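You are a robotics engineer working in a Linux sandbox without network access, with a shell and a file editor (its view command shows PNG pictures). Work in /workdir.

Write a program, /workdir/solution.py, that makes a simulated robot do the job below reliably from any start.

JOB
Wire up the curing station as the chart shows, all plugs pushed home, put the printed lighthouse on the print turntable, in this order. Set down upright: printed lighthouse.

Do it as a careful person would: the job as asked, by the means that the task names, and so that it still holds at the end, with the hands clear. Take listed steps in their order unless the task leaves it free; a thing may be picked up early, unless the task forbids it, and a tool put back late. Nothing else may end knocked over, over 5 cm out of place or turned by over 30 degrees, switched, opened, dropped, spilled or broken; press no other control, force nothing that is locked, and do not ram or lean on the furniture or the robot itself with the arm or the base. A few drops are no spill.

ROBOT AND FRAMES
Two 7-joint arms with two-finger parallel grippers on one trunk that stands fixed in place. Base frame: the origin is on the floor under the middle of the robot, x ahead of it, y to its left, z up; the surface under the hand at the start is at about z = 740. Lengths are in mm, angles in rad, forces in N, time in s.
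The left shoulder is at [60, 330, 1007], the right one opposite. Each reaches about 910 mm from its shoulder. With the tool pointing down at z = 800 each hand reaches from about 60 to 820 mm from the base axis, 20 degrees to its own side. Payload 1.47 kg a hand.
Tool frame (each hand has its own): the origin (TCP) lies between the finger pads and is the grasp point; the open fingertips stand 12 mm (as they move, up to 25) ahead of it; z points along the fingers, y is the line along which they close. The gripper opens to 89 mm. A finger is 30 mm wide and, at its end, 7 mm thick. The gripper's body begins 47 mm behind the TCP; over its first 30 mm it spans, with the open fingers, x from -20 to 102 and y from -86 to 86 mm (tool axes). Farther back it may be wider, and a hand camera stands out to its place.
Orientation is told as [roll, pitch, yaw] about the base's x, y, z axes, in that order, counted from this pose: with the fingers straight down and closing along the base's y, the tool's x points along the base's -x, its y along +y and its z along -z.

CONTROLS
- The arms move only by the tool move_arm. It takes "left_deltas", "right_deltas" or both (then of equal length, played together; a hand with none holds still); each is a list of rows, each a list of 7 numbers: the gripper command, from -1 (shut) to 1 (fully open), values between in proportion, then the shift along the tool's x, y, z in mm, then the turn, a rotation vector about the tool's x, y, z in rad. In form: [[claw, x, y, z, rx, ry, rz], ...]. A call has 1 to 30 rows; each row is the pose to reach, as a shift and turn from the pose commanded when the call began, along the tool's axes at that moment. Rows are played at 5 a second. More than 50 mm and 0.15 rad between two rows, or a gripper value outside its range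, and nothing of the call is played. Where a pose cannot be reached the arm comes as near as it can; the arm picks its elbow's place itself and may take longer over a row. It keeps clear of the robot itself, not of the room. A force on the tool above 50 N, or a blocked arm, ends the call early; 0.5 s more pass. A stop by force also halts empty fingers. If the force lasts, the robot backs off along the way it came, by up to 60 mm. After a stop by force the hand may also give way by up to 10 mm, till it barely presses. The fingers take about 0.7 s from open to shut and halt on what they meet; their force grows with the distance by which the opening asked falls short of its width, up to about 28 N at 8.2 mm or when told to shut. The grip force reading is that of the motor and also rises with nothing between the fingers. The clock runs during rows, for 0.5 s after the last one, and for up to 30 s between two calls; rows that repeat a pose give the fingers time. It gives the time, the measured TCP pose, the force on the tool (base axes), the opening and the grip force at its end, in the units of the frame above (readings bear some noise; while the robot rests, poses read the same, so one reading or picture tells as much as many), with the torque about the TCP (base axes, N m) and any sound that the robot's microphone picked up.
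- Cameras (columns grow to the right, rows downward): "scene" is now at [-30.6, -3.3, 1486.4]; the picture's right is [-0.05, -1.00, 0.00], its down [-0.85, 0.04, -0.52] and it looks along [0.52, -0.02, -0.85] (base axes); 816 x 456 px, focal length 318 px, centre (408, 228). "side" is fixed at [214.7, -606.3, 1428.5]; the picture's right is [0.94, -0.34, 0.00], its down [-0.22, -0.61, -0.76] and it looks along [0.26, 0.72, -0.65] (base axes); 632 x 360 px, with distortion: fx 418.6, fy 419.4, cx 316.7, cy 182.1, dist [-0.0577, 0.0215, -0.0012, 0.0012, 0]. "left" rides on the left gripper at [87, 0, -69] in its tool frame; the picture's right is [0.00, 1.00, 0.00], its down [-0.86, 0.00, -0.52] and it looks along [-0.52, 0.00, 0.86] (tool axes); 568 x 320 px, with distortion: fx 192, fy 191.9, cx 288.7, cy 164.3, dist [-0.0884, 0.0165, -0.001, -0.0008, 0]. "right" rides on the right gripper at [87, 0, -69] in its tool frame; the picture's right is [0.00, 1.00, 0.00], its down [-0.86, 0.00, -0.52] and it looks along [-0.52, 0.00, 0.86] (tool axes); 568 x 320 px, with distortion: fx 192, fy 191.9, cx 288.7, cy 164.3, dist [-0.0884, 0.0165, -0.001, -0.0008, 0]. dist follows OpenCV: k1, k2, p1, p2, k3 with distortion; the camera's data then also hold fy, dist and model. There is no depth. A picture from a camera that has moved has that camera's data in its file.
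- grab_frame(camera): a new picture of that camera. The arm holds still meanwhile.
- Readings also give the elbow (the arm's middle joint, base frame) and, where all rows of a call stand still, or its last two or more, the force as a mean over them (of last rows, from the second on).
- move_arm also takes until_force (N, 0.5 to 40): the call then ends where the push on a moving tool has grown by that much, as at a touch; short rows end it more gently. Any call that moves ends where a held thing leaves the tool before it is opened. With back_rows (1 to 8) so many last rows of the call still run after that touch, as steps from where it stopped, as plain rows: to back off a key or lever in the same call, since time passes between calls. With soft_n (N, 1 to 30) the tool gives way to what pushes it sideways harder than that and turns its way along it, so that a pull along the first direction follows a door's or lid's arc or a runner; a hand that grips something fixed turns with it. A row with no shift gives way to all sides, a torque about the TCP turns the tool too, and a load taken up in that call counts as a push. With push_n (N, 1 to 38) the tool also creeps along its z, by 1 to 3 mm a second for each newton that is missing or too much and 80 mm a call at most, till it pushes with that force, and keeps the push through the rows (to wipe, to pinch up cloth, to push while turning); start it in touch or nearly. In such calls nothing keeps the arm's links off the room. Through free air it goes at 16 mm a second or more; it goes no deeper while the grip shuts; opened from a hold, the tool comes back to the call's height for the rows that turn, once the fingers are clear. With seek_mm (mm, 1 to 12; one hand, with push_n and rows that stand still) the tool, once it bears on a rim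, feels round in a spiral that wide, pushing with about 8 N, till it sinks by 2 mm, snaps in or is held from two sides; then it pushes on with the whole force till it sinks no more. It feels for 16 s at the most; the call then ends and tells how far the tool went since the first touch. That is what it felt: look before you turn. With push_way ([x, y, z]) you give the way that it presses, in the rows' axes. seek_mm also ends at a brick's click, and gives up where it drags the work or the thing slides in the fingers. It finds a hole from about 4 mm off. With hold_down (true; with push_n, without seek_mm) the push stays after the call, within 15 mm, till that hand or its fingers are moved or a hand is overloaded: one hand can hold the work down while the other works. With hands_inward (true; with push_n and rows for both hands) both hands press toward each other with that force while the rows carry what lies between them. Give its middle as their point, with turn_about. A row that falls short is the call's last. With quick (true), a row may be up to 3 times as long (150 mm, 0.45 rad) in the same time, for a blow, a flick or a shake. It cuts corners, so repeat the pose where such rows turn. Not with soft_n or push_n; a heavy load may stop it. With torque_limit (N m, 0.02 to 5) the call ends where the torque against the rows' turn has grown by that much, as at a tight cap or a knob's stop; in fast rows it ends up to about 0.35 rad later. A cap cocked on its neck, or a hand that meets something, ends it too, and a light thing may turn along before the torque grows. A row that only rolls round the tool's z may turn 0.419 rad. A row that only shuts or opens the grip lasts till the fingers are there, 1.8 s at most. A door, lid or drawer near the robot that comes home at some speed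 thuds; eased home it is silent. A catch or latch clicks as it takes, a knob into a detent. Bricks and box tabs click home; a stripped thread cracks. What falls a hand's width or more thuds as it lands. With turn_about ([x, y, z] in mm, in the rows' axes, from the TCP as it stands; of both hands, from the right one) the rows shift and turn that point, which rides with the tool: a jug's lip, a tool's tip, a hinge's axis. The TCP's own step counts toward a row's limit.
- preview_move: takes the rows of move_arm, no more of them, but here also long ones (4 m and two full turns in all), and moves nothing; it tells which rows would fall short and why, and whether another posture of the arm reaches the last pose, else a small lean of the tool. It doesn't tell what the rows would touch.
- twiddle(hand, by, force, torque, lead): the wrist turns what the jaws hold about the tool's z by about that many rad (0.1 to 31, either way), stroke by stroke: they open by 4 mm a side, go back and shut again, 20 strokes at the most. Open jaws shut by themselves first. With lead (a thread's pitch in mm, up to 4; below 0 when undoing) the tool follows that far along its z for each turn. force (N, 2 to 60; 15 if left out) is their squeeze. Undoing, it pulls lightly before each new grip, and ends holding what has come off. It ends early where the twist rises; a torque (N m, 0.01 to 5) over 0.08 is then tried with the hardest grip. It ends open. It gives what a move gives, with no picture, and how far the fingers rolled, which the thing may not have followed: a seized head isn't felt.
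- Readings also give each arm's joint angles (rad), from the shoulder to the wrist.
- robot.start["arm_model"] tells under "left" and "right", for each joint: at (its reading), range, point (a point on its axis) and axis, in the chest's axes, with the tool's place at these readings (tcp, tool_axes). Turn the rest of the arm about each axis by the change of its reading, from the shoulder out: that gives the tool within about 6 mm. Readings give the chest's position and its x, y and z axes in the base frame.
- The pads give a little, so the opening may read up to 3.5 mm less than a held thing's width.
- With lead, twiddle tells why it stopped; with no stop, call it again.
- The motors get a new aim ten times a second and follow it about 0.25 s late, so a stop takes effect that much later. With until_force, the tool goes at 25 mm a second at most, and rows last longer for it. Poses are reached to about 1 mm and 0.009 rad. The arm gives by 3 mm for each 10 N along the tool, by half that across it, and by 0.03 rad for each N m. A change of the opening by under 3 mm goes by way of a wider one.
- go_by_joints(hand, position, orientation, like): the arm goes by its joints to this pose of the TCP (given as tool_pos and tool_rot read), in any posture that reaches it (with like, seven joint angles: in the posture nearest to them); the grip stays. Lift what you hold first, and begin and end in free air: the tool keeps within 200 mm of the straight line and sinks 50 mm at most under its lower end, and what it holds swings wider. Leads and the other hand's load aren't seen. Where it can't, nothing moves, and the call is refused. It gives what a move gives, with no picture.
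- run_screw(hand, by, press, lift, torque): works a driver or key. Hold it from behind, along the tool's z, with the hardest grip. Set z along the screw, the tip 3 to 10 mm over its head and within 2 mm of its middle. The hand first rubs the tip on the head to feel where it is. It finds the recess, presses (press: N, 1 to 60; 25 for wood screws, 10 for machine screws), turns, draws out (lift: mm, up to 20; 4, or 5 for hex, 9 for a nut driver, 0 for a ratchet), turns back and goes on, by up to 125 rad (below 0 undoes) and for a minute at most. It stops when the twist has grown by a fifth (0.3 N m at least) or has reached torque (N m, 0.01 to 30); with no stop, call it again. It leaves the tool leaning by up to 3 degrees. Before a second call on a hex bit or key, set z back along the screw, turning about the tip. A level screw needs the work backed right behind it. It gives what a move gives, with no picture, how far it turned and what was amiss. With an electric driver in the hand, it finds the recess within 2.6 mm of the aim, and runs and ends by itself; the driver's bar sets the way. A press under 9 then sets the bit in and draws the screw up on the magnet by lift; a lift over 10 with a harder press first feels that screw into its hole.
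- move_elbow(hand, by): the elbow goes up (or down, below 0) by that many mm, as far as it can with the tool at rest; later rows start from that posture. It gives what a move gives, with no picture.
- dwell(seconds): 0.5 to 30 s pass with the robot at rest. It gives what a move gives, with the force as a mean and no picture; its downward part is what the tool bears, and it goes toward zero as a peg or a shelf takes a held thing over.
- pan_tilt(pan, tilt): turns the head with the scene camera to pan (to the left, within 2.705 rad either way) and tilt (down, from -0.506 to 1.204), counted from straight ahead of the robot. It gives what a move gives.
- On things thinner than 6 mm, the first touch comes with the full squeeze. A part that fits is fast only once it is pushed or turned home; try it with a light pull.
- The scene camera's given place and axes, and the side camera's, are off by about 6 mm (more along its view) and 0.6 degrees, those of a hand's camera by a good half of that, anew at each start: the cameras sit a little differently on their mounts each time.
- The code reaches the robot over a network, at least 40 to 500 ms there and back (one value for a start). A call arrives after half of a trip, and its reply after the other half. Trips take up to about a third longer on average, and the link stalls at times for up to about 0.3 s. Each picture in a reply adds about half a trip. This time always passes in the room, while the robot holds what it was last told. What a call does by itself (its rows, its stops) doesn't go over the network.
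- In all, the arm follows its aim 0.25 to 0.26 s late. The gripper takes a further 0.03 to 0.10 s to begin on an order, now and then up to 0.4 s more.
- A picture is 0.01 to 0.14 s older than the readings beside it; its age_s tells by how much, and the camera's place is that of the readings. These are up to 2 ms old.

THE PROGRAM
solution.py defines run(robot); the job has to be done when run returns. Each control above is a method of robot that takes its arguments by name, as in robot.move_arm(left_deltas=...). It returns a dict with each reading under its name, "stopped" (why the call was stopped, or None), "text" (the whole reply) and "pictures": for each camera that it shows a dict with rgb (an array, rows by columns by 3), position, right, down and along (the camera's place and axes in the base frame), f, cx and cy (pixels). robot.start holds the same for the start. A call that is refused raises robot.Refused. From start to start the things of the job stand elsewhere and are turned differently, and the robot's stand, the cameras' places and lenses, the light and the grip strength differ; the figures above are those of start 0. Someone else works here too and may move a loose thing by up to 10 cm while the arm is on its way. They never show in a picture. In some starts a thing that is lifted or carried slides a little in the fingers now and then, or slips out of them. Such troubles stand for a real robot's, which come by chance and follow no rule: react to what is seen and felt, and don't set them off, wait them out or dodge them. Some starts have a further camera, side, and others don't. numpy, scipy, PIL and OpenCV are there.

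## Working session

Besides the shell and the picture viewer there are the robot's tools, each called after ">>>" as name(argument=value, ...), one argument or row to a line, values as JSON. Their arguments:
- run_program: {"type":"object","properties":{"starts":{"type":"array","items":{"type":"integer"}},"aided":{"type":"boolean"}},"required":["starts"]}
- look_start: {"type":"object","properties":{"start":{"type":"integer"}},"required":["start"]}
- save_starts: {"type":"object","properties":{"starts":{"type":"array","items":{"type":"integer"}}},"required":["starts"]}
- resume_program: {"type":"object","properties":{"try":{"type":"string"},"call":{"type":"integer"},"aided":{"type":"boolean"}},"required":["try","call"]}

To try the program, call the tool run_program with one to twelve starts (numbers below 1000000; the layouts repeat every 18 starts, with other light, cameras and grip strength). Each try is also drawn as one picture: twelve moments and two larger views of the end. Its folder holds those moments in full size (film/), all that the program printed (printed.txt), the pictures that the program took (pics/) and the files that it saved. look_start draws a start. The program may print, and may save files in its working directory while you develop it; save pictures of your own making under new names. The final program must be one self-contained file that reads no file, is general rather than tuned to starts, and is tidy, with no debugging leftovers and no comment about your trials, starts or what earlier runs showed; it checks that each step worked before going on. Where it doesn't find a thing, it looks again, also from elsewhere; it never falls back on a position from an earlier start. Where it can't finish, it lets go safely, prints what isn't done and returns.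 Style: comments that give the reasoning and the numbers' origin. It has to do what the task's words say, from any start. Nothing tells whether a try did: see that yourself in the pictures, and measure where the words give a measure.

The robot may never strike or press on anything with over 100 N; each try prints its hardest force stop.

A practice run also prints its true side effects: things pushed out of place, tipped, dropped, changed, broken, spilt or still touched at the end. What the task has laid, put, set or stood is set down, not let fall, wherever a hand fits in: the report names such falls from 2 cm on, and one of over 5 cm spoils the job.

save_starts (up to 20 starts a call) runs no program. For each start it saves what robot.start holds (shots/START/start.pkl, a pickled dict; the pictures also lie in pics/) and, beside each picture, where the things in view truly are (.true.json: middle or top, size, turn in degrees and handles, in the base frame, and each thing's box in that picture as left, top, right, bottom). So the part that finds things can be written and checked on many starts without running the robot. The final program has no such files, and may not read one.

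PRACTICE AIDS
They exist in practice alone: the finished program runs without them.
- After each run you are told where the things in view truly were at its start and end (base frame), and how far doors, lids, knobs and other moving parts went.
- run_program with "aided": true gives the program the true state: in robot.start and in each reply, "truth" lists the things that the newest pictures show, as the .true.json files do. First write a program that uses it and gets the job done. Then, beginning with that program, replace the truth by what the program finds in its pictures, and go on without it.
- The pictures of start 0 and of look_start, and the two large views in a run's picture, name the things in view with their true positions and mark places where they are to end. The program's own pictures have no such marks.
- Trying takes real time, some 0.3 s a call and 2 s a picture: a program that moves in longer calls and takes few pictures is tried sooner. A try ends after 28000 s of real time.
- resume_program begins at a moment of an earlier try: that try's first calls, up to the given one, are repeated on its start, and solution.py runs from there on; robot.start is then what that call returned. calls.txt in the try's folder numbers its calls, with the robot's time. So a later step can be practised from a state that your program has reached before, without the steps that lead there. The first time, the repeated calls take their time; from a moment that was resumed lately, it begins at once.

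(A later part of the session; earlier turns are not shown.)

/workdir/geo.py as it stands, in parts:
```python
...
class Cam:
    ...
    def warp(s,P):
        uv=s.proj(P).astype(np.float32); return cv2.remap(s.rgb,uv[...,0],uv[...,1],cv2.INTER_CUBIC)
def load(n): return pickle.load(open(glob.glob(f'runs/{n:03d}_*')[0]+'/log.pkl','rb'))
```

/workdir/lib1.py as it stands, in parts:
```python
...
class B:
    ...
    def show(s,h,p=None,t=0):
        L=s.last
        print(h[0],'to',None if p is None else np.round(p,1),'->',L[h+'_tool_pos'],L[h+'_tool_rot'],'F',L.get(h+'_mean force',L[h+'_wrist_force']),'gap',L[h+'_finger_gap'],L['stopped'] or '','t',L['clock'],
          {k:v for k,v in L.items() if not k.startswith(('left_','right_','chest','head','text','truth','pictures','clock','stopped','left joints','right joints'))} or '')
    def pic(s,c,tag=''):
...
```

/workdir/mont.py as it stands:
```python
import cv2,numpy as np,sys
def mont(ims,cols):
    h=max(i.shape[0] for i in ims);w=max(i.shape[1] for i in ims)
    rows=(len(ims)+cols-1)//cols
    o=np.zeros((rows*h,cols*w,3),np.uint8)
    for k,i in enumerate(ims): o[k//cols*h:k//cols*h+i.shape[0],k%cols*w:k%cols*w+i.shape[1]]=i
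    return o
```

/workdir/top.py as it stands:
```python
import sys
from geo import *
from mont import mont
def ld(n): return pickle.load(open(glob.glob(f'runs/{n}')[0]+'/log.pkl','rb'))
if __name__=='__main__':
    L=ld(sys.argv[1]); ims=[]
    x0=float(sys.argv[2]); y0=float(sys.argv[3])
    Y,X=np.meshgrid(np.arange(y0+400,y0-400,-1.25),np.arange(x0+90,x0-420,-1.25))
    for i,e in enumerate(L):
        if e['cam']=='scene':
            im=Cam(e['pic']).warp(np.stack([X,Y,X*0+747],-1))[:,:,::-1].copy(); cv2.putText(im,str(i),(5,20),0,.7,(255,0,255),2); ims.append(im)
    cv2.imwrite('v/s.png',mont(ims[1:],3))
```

View /workdir/v/a.png

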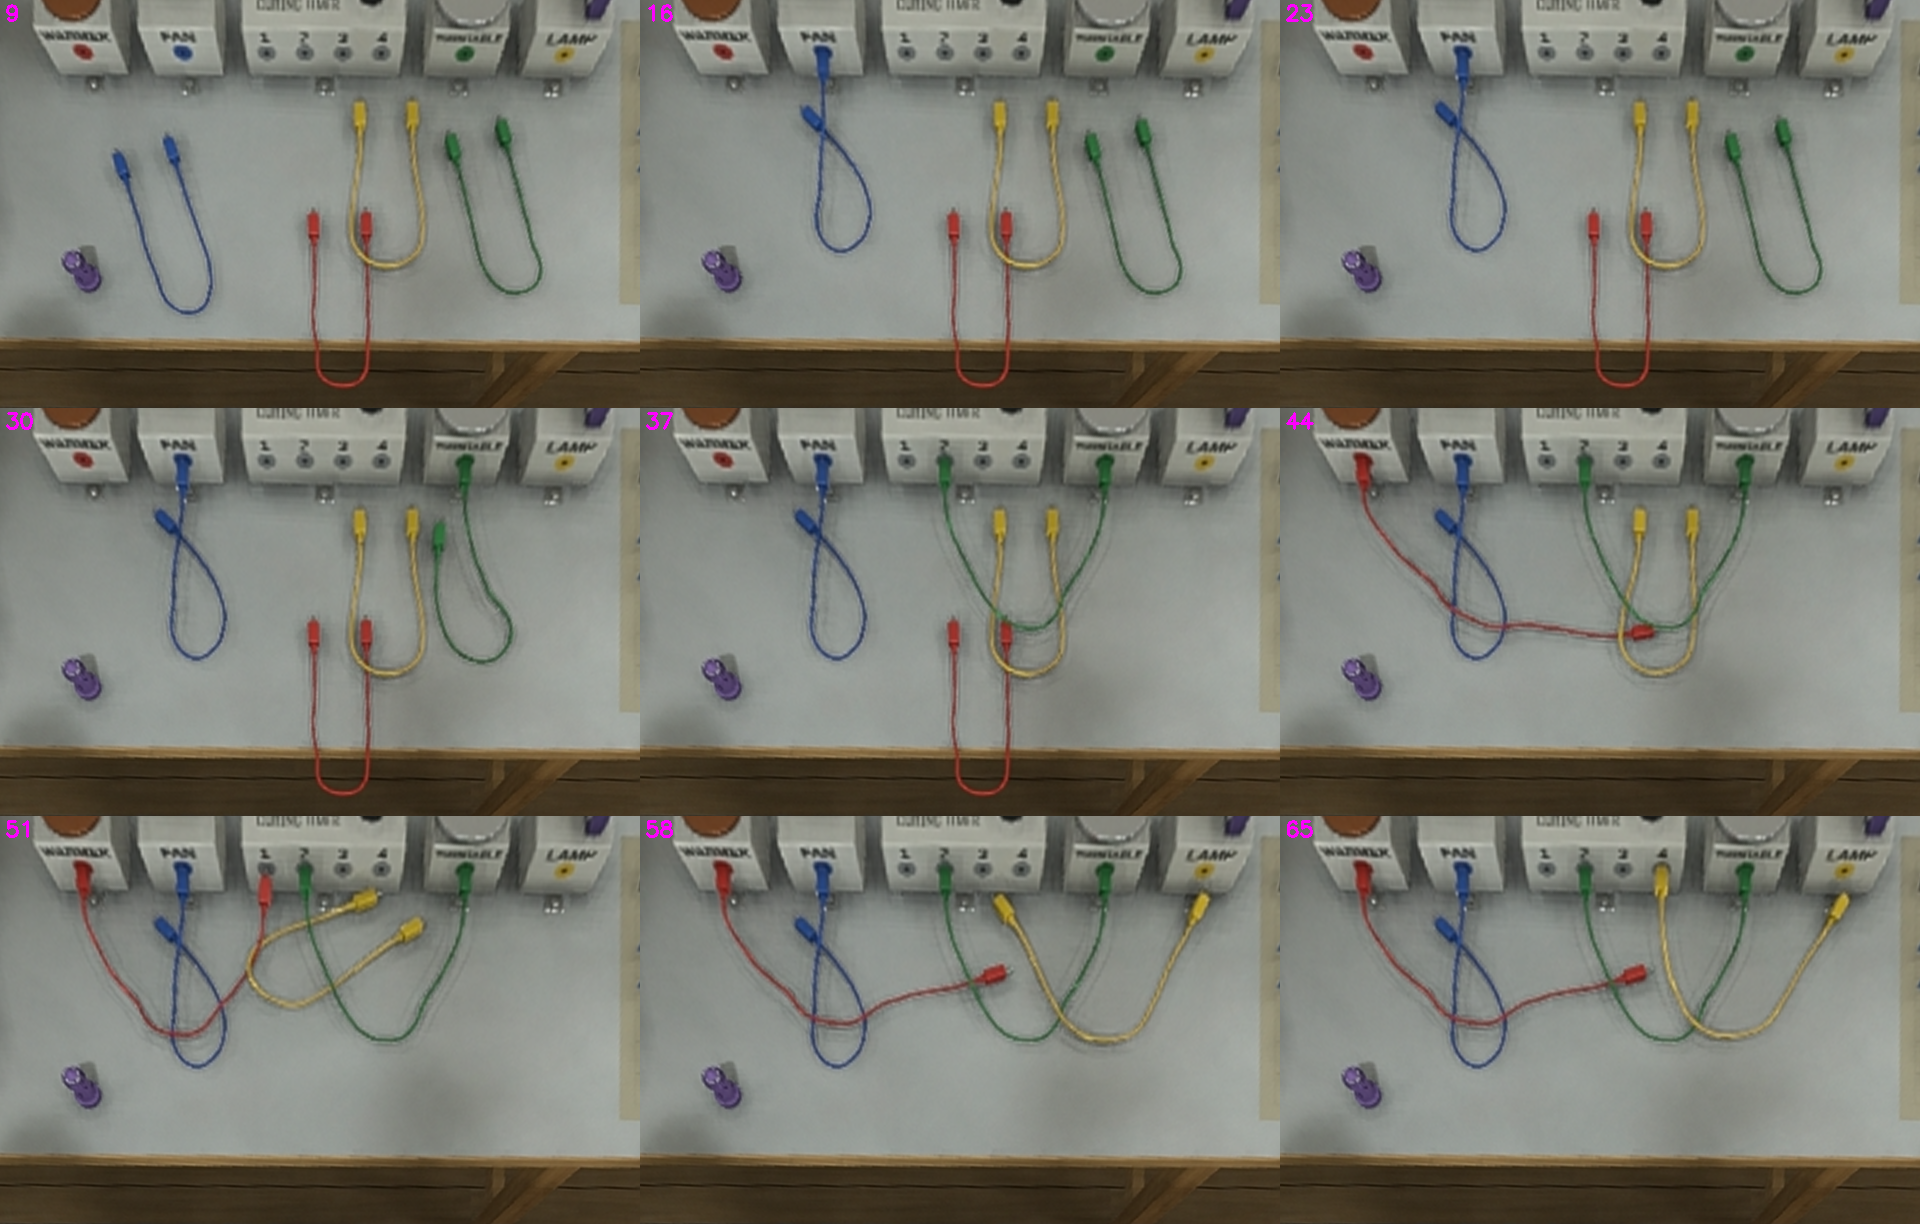

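View /workdir/v/s.png

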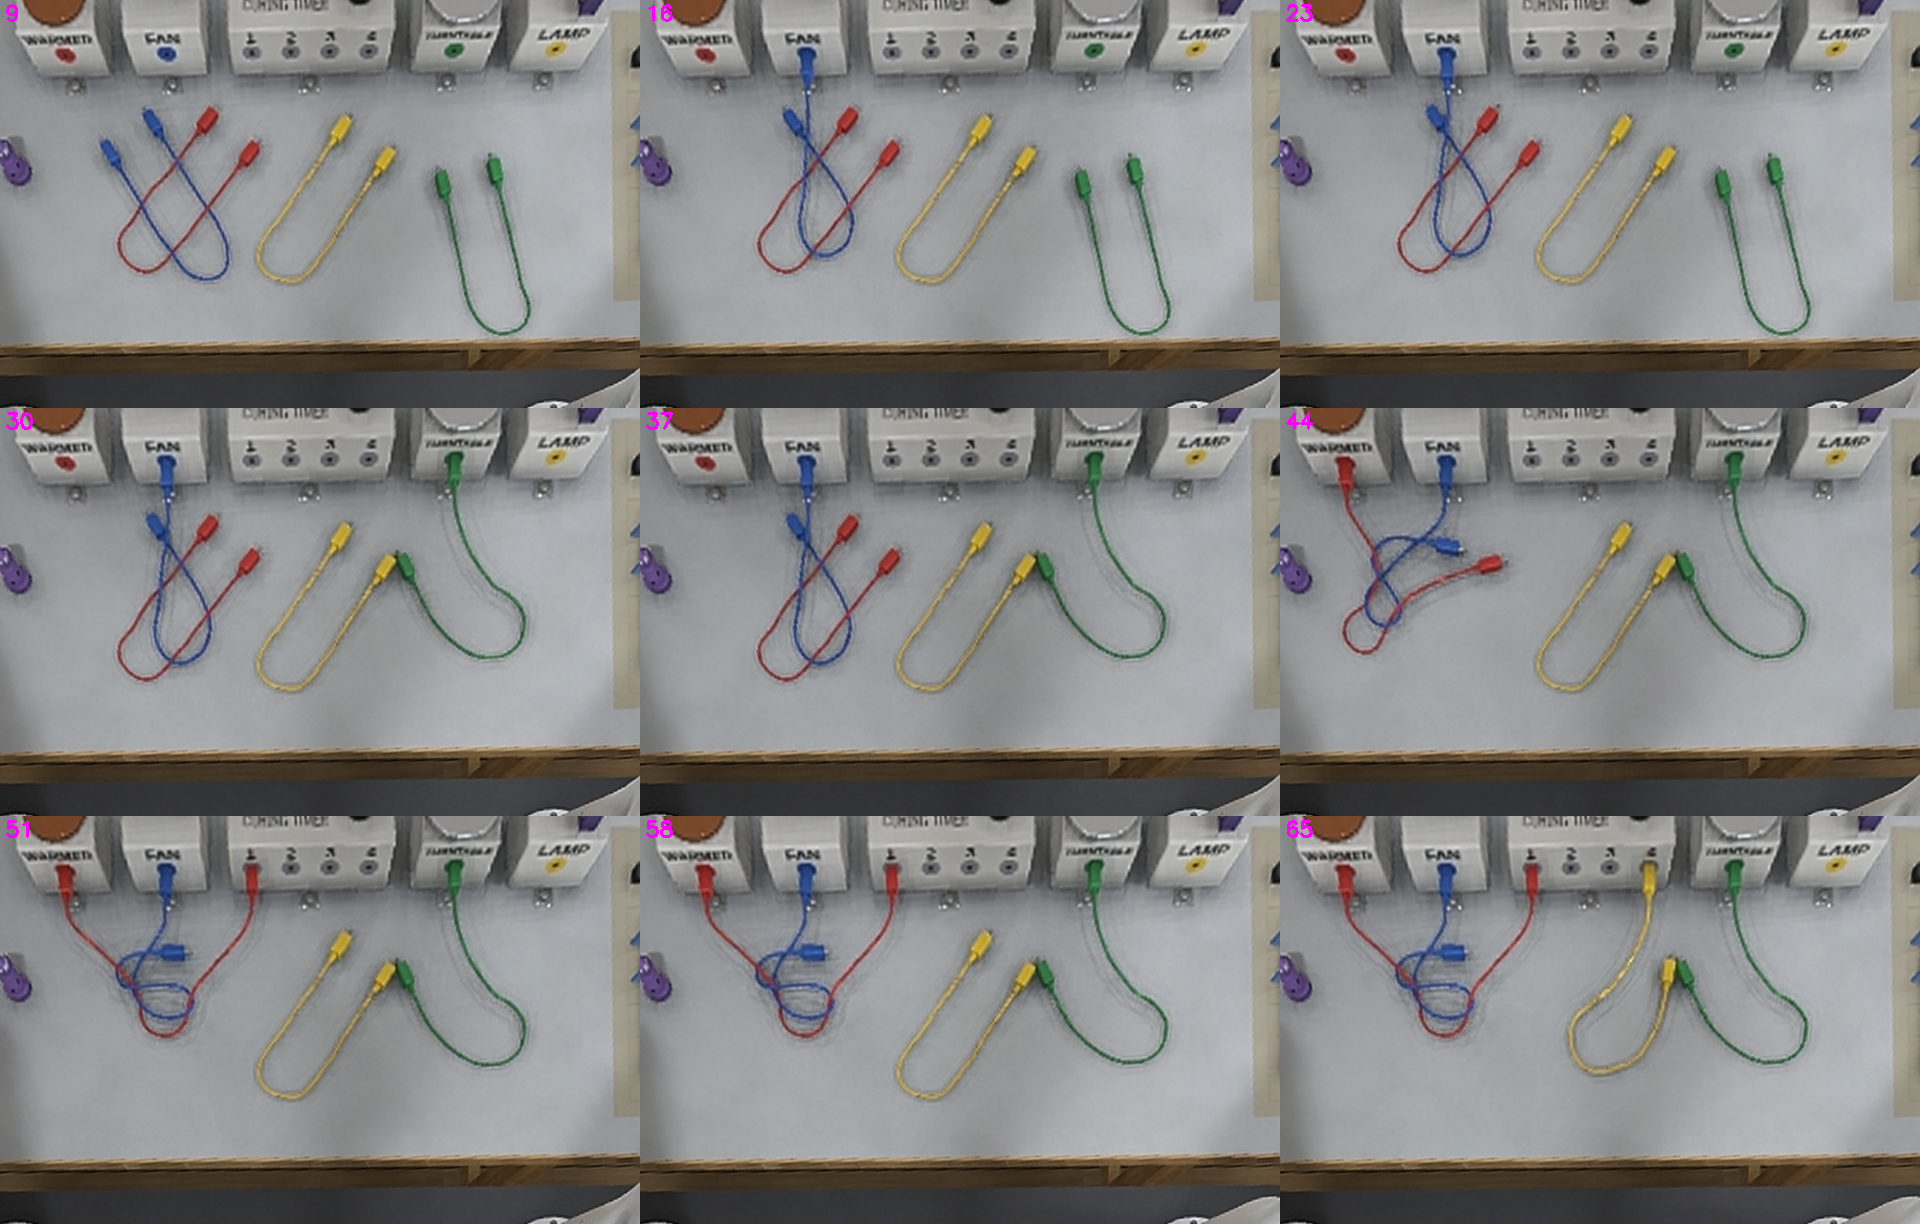

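```bash
cd /workdir; sed -i "s/'left joints','right joints'/'left joints','right joints','stops'/" lib1.py; cut -c1-260 runs/005_start7/printed.txt | sed "s/{'stops so far[^}]*}//; s/the force on the tool changed by as much.*got/FORCE/" | sed -n 1,100p | grep -v "^pic"; python3 -c "
from top import *
for n in('005_start0','005_start7'):
  L=ld(n)
  for i,e in enumerate(L):
    t=e['truth']; 
    if 14<i<46: print(i,e['tag'],[(x['centre'],x['yaw'],x['tilt']) for x in t if x['name']=='blue plug' and x['centre'][2]>770],end=';')
  print()
"
```

```text
l to [ 330  400 1050] -> [329.2, 399.6, 1050.1] [-0.002, -0.005, 0.002] F [-0.2, -0.2, 0.0] gap 88.7  t 1.9 
r to [ 330 -400 1050] -> [330.2, -400.8, 1048.6] [0.002, 0.0, 0.0] F [-0.2, -0.3, 0.6] gap 88.7  t 4.1 
l to [383.5 115.  880. ] -> [381.5, 115.4, 879.5] [-0.003, -0.495, -0.4] F [-1.4, 0.9, 0.0] gap 0.0  t 7.1 
l to [463.5  85.  830. ] -> [465.7, 85.0, 830.2] [0.004, -0.103, 0.353] F [-1.0, 0.0, -0.5] gap 0.0  t 10.0 
l to [423.5 -55.  900. ] -> [422.8, -53.6, 901.8] [-0.005, -0.004, -0.201] F [0.1, 0.1, -0.3] gap 0.0  t 12.4 
l to [443.5  25.  830. ] -> [445.2, 22.3, 831.1] [0.002, -0.353, -0.007] F [1.2, 0.2, 0.5] gap 0.0  t 14.5 
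l to [ 330  400 1050] -> [328.1, 398.2, 1047.5] [-0.003, 0.002, 0.002] F [-0.5, 0.3, 0.1] gap 88.4  t 18.1 
r to [ 383.5 -185.   880. ] -> [383.7, -184.3, 882.6] [0.005, -0.499, 0.398] F [-0.6, 0.3, 0.0] gap 0.0  t 20.6 
r to [ 463.5 -155.   830. ] -> [463.6, -154.7, 829.0] [-0.007, -0.105, -0.351] F [-1.0, 0.5, 0.3] gap 0.0  t 23.4 
r to [423.5 -15.  900. ] -> [421.1, -17.4, 902.1] [0.005, 0.002, 0.204] F [-0.8, 0.4, -0.2] gap 0.0  t 25.9 
r to [443.5 -95.  830. ] -> [444.1, -92.8, 828.5] [0.003, -0.354, -0.005] F [0.9, 1.2, -0.5] gap 0.0  t 27.9 
r to [ 330 -400 1050] -> [329.1, -400.8, 1046.8] [0.0, -0.005, 0.0] F [-0.6, -0.1, -0.6] gap 88.8  t 31.6 
blue [([434.0, 211.0, 747.0], -59.0, 90), ([470.0, 158.0, 748.0], -58.0, 88)]
l to [410.9 197.1 827.3] -> [410.8, 200.3, 829.2] [0.005, -0.079, 0.545] F [0.0, 0.7, -0.2] gap 31.1  t 34.7 
l to [428.  207.4 789.3] -> [428.0, 206.3, 787.8] [-0.007, -0.084, 0.536] F [0.6, -0.1, 0.0] gap 31.1  t 36.6 
l to [428.  207.4 767.3] -> [428.9, 207.9, 767.6] [-0.002, -0.075, 0.543] F [0.2, 0.7, -0.3] gap 31.1  t 38.7 
l to [428.9 207.9 767.6] -> [428.6, 207.9, 767.7] [0.005, -0.079, 0.543] F [-0.03, -0.09, 0.14] gap 13.9  t 40.6 
l to [497.3 135.  796.4] -> [497.7, 134.8, 797.9] [-0.002, -0.078, 0.002] F [-0.9, 0.4, -0.2] gap 13.9  t 44.8 
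l to [497.3 135.  796.4] -> [496.9, 135.3, 796.2] [-0.002, -0.078, 0.0] F [-0.7, 0.4, -1.2] gap 13.9  t 45.8 
l to [520.9 135.3 796.2] -> [512.0, 135.1, 796.4] [0.007, -0.073, -0.004] F [-18.9, 4.8, 9.3] gap 13.9  t 49.5 {'heard': 'snap'}
l to [509.  135.1 796.4] -> [516.2, 133.9, 796.4] [-0.003, -0.08, -0.003] F [-3.84, -0.46, 2.51] gap 23.9  t 51.3 
l to [ 330  400 1050] -> [329.6, 398.4, 1050.7] [0.005, -0.005, 0.004] F [0.4, -0.4, 0.8] gap 23.9  t 54.7 
blue [([519.0, 135.0, 776.0], -90.0, 90), ([471.0, 158.0, 748.0], -56.0, 88)]
l to [448.6 142.9 828.3] -> [447.5, 142.6, 827.5] [0.002, -0.08, 0.592] F [0.1, 0.8, 0.1] gap 31.3  t 58.1 
l to [465.2 154.1 790.3] -> [465.1, 154.5, 791.4] [0.0, -0.077, 0.588] F [-1.2, 0.1, 0.6] gap 30.7  t 59.9 
l to [465.2 154.1 768.3] -> [466.3, 154.1, 774.6] [-0.007, -0.08, 0.6] F [-1.5, -1.2, 2.0] gap 31.4 stopped in row 3 (left hand): FORCE
l to [466.3 154.1 774.6] -> [469.4, 152.4, 778.9] [-0.014, -0.084, 0.6] F [-2.09, -0.51, 5.17] gap 14.5 stopped in row 1 (left hand): the force on the tool passed its limit at 50 N (the readings are from after the stop); the commanded pose is now the measured 
l to [499.1 -58.  806.6] -> [497.1, -56.0, 804.6] [0.0, -0.077, -0.002] F [-1.2, -0.3, 0.2] gap 0.1  t 68.9 
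l to [499.1 -58.  806.6] -> [499.5, -58.4, 805.1] [0.0, -0.077, -0.002] F [-0.6, -0.8, 0.3] gap 0.1  t 70.6 
l to [523.5 -58.4 805.1] -> [516.4, -59.6, 805.1] [0.009, -0.066, 0.0] F [-12.4, 5.0, 3.7] gap 0.1  t 74.3 
l to [540.4 -59.6 805.1] -> [516.8, -60.2, 803.4] [0.012, -0.045, -0.002] F [-2.3, -0.1, -0.3] gap 0.1 stopped in row 8 (left hand): the force on the tool changed by as much as was asked; the commanded pose now lies on the row's line, as far along as the tool 
l to [513.8 -60.2 803.4] -> [514.6, -60.4, 804.3] [0.01, -0.047, -0.003] F [0.13, -0.06, 0.42] gap 23.9  t 78.5 
l to [ 330  400 1050] -> [331.7, 399.3, 1051.1] [0.001, -0.003, 0.001] F [-0.1, 0.5, 0.6] gap 23.9  t 83.1 
green [([391.0, -198.0, 747.0], -76.0, 90), ([407.0, -262.0, 747.0], -76.0, 90)]
r to [ 380.8 -268.5  827.3] -> [381.7, -269.8, 829.0] [0.0, -0.077, 0.244] F [1.0, -0.4, -0.6] gap 30.8  t 86.0 
r to [ 400.2 -263.7  789.3] -> [400.3, -263.4, 788.1] [0.0, -0.079, 0.244] F [0.5, -0.3, 0.5] gap 30.8  t 87.8 
r to [ 400.2 -263.7  767.3] -> [400.8, -262.7, 767.4] [0.0, -0.08, 0.244] F [-0.5, -0.4, -0.3] gap 30.8  t 90.0 
r to [ 400.8 -262.7  767.4] -> [400.6, -262.6, 767.4] [0.0, -0.08, 0.244] F [-0.05, 0.0, -0.01] gap 14.0  t 91.6 
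r to [ 497.1 -205.   796.1] -> [495.6, -205.4, 795.3] [-0.002, -0.085, 0.004] F [0.0, 0.3, -1.0] gap 14.0  t 95.1 
r to [ 497.1 -205.   796.1] -> [497.8, -204.8, 796.3] [0.006, -0.077, -0.006] F [0.5, 0.0, 0.0] gap 14.0  t 96.1 
r to [ 521.8 -204.8  796.3] -> [513.1, -204.7, 796.1] [-0.007, -0.068, 0.004] F [-17.1, -2.5, 5.9] gap 14.0  t 99.8 {'heard': 'snap', 'stops so far': '1, the hardest at 50 N'}
r to [ 510.1 -204.7  796.1] -> [516.1, -203.2, 796.3] [-0.005, -0.08, 0.005] F [-6.24, 1.17, 2.46] gap 24.2  t 101.6 
r to [ 330 -400 1050] -> [331.0, -401.1, 1051.2] [0.005, -0.007, -0.004] F [-0.8, -0.4, -0.6] gap 24.2  t 104.4 
green [([423.0, -152.0, 747.0], -64.0, 90), ([519.0, -205.0, 776.0], -90.0, 90)]
r to [ 398.7 -163.8  827.3] -> [397.3, -167.7, 824.6] [0.0, -0.068, 0.454] F [-0.2, -0.1, 0.3] gap 31.3  t 107.7 
r to [ 416.7 -155.1  789.3] -> [416.6, -153.4, 790.3] [0.0, -0.079, 0.454] F [0.8, -0.6, 0.6] gap 31.3  t 109.6 
r to [ 416.7 -155.1  767.3] -> [415.9, -153.6, 777.9] [0.0, -0.082, 0.454] F [-1.1, -0.4, 1.9] gap 31.3 stopped in row 3 (right hand): the force on the tool changed by as much as was asked; the commanded pose now lies on the row's line, as far along as the too
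r to [ 415.9 -153.6  777.9] -> [416.3, -153.5, 779.2] [-0.002, -0.086, 0.454] F [-0.59, -0.6, 3.42] gap 0.0  t 113.6 
r to [497.  -12.  807.9] -> [416.5, -153.8, 792.1] [-0.002, -0.087, 0.454] F [0.4, 1.4, -0.1] gap 0.0 stopped in row 3 (right hand): the held thing left the tool; the commanded pose is now the measured one t 115.3 
r to [497.  -12.  807.9] -> [496.9, -11.1, 806.4] [0.002, -0.08, -0.004] F [-0.3, 1.0, 1.0] gap 0.0  t 117.0 
r to [520.9 -11.1 806.4] -> [516.1, -11.4, 806.9] [0.0, -0.075, 0.009] F [-5.9, -0.5, 1.0] gap 0.0  t 120.7 
r to [540.1 -11.4 806.9] -> [516.8, -10.4, 806.6] [-0.016, -0.049, 0.012] F [-1.5, 0.3, -0.7] gap 0.0 stopped in row 8 (right hand): the force on the tool changed by as much as was asked; the commanded pose now lies on the row's line, as far along as the tool 
r to [513.8 -10.4 806.6] -> [515.0, -11.7, 805.8] [-0.014, -0.053, 0.014] F [-0.29, 0.3, 0.22] gap 23.8  t 124.9 
r to [ 330 -400 1050] -> [329.0, -397.1, 1050.5] [0.003, -0.007, -0.002] F [0.6, -0.2, 0.4] gap 23.8  t 128.5 
red [([473.0, 91.0, 747.0], -129.0, 90), ([431.0, 40.0, 747.0], -130.0, 89)]
l to [452.  108.  827.3] -> [453.0, 106.5, 824.6] [0.005, -0.079, -0.677] F [0.6, -0.5, 0.6] gap 30.8  t 132.2 
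l to [467.6  95.4 789.3] -> [468.2, 95.8, 790.5] [-0.002, -0.082, -0.682] F [-0.2, -0.1, -0.3] gap 30.8  t 134.0 
l to [467.6  95.4 767.3] -> [467.3, 96.9, 768.1] [-0.002, -0.082, -0.682] F [-1.0, -0.4, -0.5] gap 30.8  t 136.2 
l to [467.3  96.9 768.1] -> [467.6, 96.8, 768.2] [-0.002, -0.082, -0.682] F [-0.02, -0.02, 0.26] gap 13.7  t 138.0 
15 in [([569.0, 185.0, 776.0], -90.0, 89)];16 find [([569.0, 185.0, 776.0], -90.0, 89)];17 hover [([569.0, 185.0, 776.0], -90.0, 89)];18 near [([568.0, 185.0, 773.0], -91.0, 99)];19 down [];20 shut [([566.0, 186.0, 771.0], -93.0, 103)];21 before [([566.0, 186.0, 774.0], -92.0, 95)];22 in [([566.0, 186.0, 774.0], -92.0, 95)];23 find [([566.0, 186.0, 774.0], -92.0, 95)];24 hover [([566.0, 186.0, 774.0], -92.0, 95)];25 near [([566.0, 186.0, 774.0], -92.0, 95)];26 down [([566.0, 186.0, 774.0], -92.0, 95)];27 shut [([566.0, 186.0, 774.0], -92.0, 95)];28 before [([566.0, 186.0, 774.0], -92.0, 95)];29 in [([566.0, 186.0, 774.0], -92.0, 95)];30 find [([566.0, 186.0, 774.0], -92.0, 95)];31 hover [([566.0, 186.0, 774.0], -92.0, 95)];32 near [([566.0, 186.0, 774.0], -92.0, 95)];33 down [([566.0, 186.0, 774.0], -92.0, 95)];34 shut [([566.0, 186.0, 774.0], -92.0, 95)];35 before [([566.0, 186.0, 774.0], -92.0, 95)];36 in [([566.0, 186.0, 774.0], -92.0, 95)];37 find [([566.0, 186.0, 774.0], -92.0, 95)];38 hover [([566.0, 186.0, 774.0], -92.0, 95)];39 near [([566.0, 186.0, 774.0], -92.0, 95)];40 down [([566.0, 186.0, 774.0], -92.0, 95)];41 shut [([566.0, 186.0, 774.0], -92.0, 95)];42 before [([566.0, 186.0, 774.0], -91.0, 95)];43 in [([566.0, 186.0, 774.0], -91.0, 94)];44 find [([566.0, 186.0, 774.0], -91.0, 94)];45 hover [([566.0, 186.0, 774.0], -91.0, 94)];
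15 in [([519.0, 135.0, 776.0], -90.0, 90)];16 find [([519.0, 135.0, 776.0], -90.0, 90)];17 hover [([519.0, 135.0, 776.0], -90.0, 90)];18 near [([519.0, 135.0, 775.0], -90.0, 92)];19 down [([517.0, 135.0, 771.0], -91.0, 106)];20 shut [([516.0, 136.0, 773.0], -91.0, 98)];21 before [([516.0, 135.0, 774.0], -91.0, 95)];22 in [([516.0, 135.0, 774.0], -91.0, 95)];23 find [([516.0, 135.0, 774.0], -91.0, 95)];24 hover [([516.0, 135.0, 774.0], -91.0, 95)];25 near [([516.0, 135.0, 774.0], -91.0, 95)];26 down [([516.0, 135.0, 774.0], -91.0, 95)];27 shut [([516.0, 135.0, 774.0], -91.0, 95)];28 before [([516.0, 135.0, 774.0], -91.0, 95)];29 in [([516.0, 135.0, 774.0], -91.0, 95)];30 find [([516.0, 135.0, 774.0], -91.0, 95)];31 hover [([516.0, 135.0, 774.0], -91.0, 95)];32 near [([516.0, 135.0, 774.0], -91.0, 95)];33 down [([516.0, 135.0, 774.0], -91.0, 95)];34 shut [([516.0, 135.0, 774.0], -91.0, 95)];35 before [([516.0, 135.0, 774.0], -91.0, 95)];36 in [([516.0, 135.0, 774.0], -91.0, 95)];37 find [([516.0, 135.0, 774.0], -91.0, 95)];38 hover [([516.0, 135.0, 774.0], -91.0, 95)];39 near [([516.0, 135.0, 774.0], -91.0, 95)];40 down [([516.0, 135.0, 774.0], -91.0, 95)];41 shut [([516.0, 135.0, 774.0], -91.0, 95)];42 before [([516.0, 136.0, 776.0], -93.0, 90)];43 in [([516.0, 136.0, 776.0], -93.0, 90)];44 find [([516.0, 136.0, 776.0], -93.0, 90)];45 hover [([516.0, 136.0, 776.0], -93.0, 90)];
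```

```bash
cd /workdir; cat > t.py <<'E'
from top import *
np.set_printoptions(suppress=True,precision=2,linewidth=170)
import json
# colour statistics of plugs against the bench, in all start pictures
for s in range(0,18,2):
    st=pickle.load(open(f'shots/{s}/start.pkl','rb'))
    for cam in ('scene','left','right'):
        c=Cam(st['pictures'][cam]); T=json.load(open(f'shots/{s}/pics/000_{cam}.true.json'))['things']
        tt=[t for f in glob.glob(f'shots/{s}/pics/*.true.json') for t in json.load(open(f))['things'] if t['name']=='print turntable'][0]['top']
        Y,X=np.meshgrid(np.arange(tt[1]-100,tt[1]+450,5.),np.arange(tt[0]-330,tt[0]-70,5.))
        im=c.warp(np.stack([X,Y,X*0+740],-1)).reshape(-1,3); w=np.median(im[im.min(1)>20],0)
        out=[]
        for n in('red plug','green plug','blue plug','yellow plug','printed lighthouse'):
            for t in T:
                if t['name']==n:
                    b=t['box']; p=c.rgb[b[1]:b[3]+1,b[0]:b[2]+1].reshape(-1,3)/w
                    ch=p.max(1)-p.min(1); q=p[ch>np.percentile(ch,85)].mean(0)
                    a=q[0]-(q[1]+q[2])/2; bb=.866*(q[1]-q[2])
                    out.append(f'{n[:3]} h{np.degrees(np.arctan2(bb,a)):4.0f} c{np.hypot(a,bb):.2f} s{np.hypot(a,bb)/q.max():.2f}'); break
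        print(s,cam[:2],w,' | '.join(out))
E
python3 t.py
```

```text
0 sc [141. 145. 139.] red h   2 c0.77 s0.68 | gre h 131 c0.32 s0.46 | blu h-137 c0.52 s0.58 | yel h  48 c0.83 s0.68 | pri h -96 c0.28 s0.34
0 le [124. 132. 132.] red h   2 c0.71 s0.64 | gre h 131 c0.31 s0.50 | blu h-138 c0.55 s0.60 | yel h  49 c0.82 s0.68 | pri h -95 c0.31 s0.34
0 ri [149. 155. 152.] red h   2 c0.75 s0.67 | gre h 131 c0.36 s0.48 | blu h-138 c0.55 s0.61 | yel h  49 c0.93 s0.72 | pri h -95 c0.25 s0.34
2 sc [138. 141. 139.] red h   2 c0.75 s0.68 | gre h 126 c0.30 s0.44 | blu h-138 c0.65 s0.59 | yel h  49 c0.85 s0.69 | pri h -96 c0.34 s0.35
2 le [140. 140. 136.] red h   2 c0.74 s0.68 | gre h 108 c0.25 s0.36 | blu h-138 c0.64 s0.60 | yel h  48 c0.78 s0.67 | pri h -97 c0.34 s0.36
2 ri [140. 140. 132.] red h   2 c0.71 s0.69 | gre h 131 c0.35 s0.49 | blu h-137 c0.62 s0.59 | yel h  48 c0.83 s0.68 | pri h -97 c0.31 s0.36
4 sc [140. 151. 156.] red h   2 c0.71 s0.68 | gre h 133 c0.36 s0.50 | blu h-138 c0.55 s0.60 | yel h  49 c0.88 s0.69 | pri h -96 c0.34 s0.35
4 le [145. 151. 156.] red h   2 c0.72 s0.68 | gre h 132 c0.33 s0.48 | blu h-138 c0.52 s0.59 | yel h  48 c0.79 s0.67 | pri h -96 c0.32 s0.34
4 ri [123. 132. 136.] red h   2 c0.71 s0.68 | gre h 133 c0.36 s0.50 | blu h-138 c0.53 s0.60 | yel h  48 c0.86 s0.69 | pri h -95 c0.29 s0.35
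6 sc [125. 137. 132.] red h   2 c0.63 s0.69 | gre h 133 c0.35 s0.49 | blu h -74 c0.25 s0.35 | yel h  47 c0.77 s0.68 | pri h -96 c0.34 s0.36
6 le [137. 138. 130.] red h   2 c0.60 s0.65 | gre h 132 c0.34 s0.48 | blu h-120 c0.30 s0.39 | yel h  47 c0.78 s0.66 | pri h -96 c0.33 s0.35
6 ri [139. 144. 136.] red h   3 c0.58 s0.66 | gre h 131 c0.35 s0.47 | blu h -63 c0.20 s0.30 | yel h  47 c0.74 s0.67 | pri h -96 c0.30 s0.34
8 sc [162. 161. 158.] red h   3 c0.67 s0.68 | gre h 132 c0.37 s0.47 | blu h-138 c0.60 s0.58 | yel h  48 c0.80 s0.69 | pri h -93 c0.28 s0.34
8 le [191. 188. 181.] red h   2 c0.65 s0.67 | gre h 132 c0.35 s0.45 | blu h-137 c0.56 s0.58 | yel h  48 c0.78 s0.65 | pri h -93 c0.29 s0.34
8 ri [168. 166. 161.] red h   3 c0.70 s0.69 | gre h 132 c0.42 s0.48 | blu h-138 c0.56 s0.59 | yel h  48 c0.84 s0.70 | pri h -92 c0.08 s0.25
10 sc [152. 155. 149.] red h   2 c0.67 s0.66 | gre h 131 c0.32 s0.42 | blu h-137 c0.54 s0.57 | yel h  48 c0.76 s0.63 | pri h -95 c0.29 s0.35
10 le [158. 164. 162.] red h   2 c0.68 s0.66 | gre h 131 c0.28 s0.46 | blu h-138 c0.53 s0.58 | yel h  48 c0.79 s0.65 | pri h -94 c0.28 s0.34
10 ri [168. 172. 168.] red h   2 c0.67 s0.66 | gre h 132 c0.34 s0.47 | blu h-138 c0.56 s0.59 | yel h  49 c0.83 s0.68 | pri h -96 c0.27 s0.35
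12 sc [131. 130. 127.] red h   2 c0.66 s0.67 | gre h 134 c0.40 s0.47 | blu h-137 c0.49 s0.58 | yel h  48 c0.90 s0.67 | pri h -96 c0.27 s0.36
12 le [157. 160. 157.] red h   1 c0.63 s0.63 | gre h 134 c0.41 s0.46 | blu h-135 c0.45 s0.52 | yel h  49 c0.92 s0.68 | pri h -96 c0.28 s0.35
12 ri [126. 126. 122.] red h   2 c0.69 s0.69 | gre h 133 c0.41 s0.45 | blu h-137 c0.52 s0.59 | yel h  48 c0.98 s0.69 | pri h -95 c0.27 s0.37
14 sc [143. 143. 142.] red h   2 c0.71 s0.69 | gre h 133 c0.40 s0.46 | blu h-138 c0.52 s0.58 | yel h  48 c0.87 s0.68 | pri h -95 c0.30 s0.36
14 le [186. 187. 183.] red h   2 c0.65 s0.64 | gre h 133 c0.39 s0.46 | blu h-138 c0.54 s0.58 | yel h  48 c0.82 s0.65 | pri h -94 c0.31 s0.34
14 ri [159. 165. 167.] red h   2 c0.69 s0.69 | gre h 134 c0.41 s0.44 | blu h-138 c0.57 s0.61 | yel h  49 c0.92 s0.68 | pri h -95 c0.32 s0.35Traceback (most recent call last):
  File "/workdir/t.py", line 16, in <module>
    b=t['box']; p=c.rgb[b[1]:b[3]+1,b[0]:b[2]+1].reshape(-1,3)/w
      ~^^^^^^^
KeyError: 'box'
```

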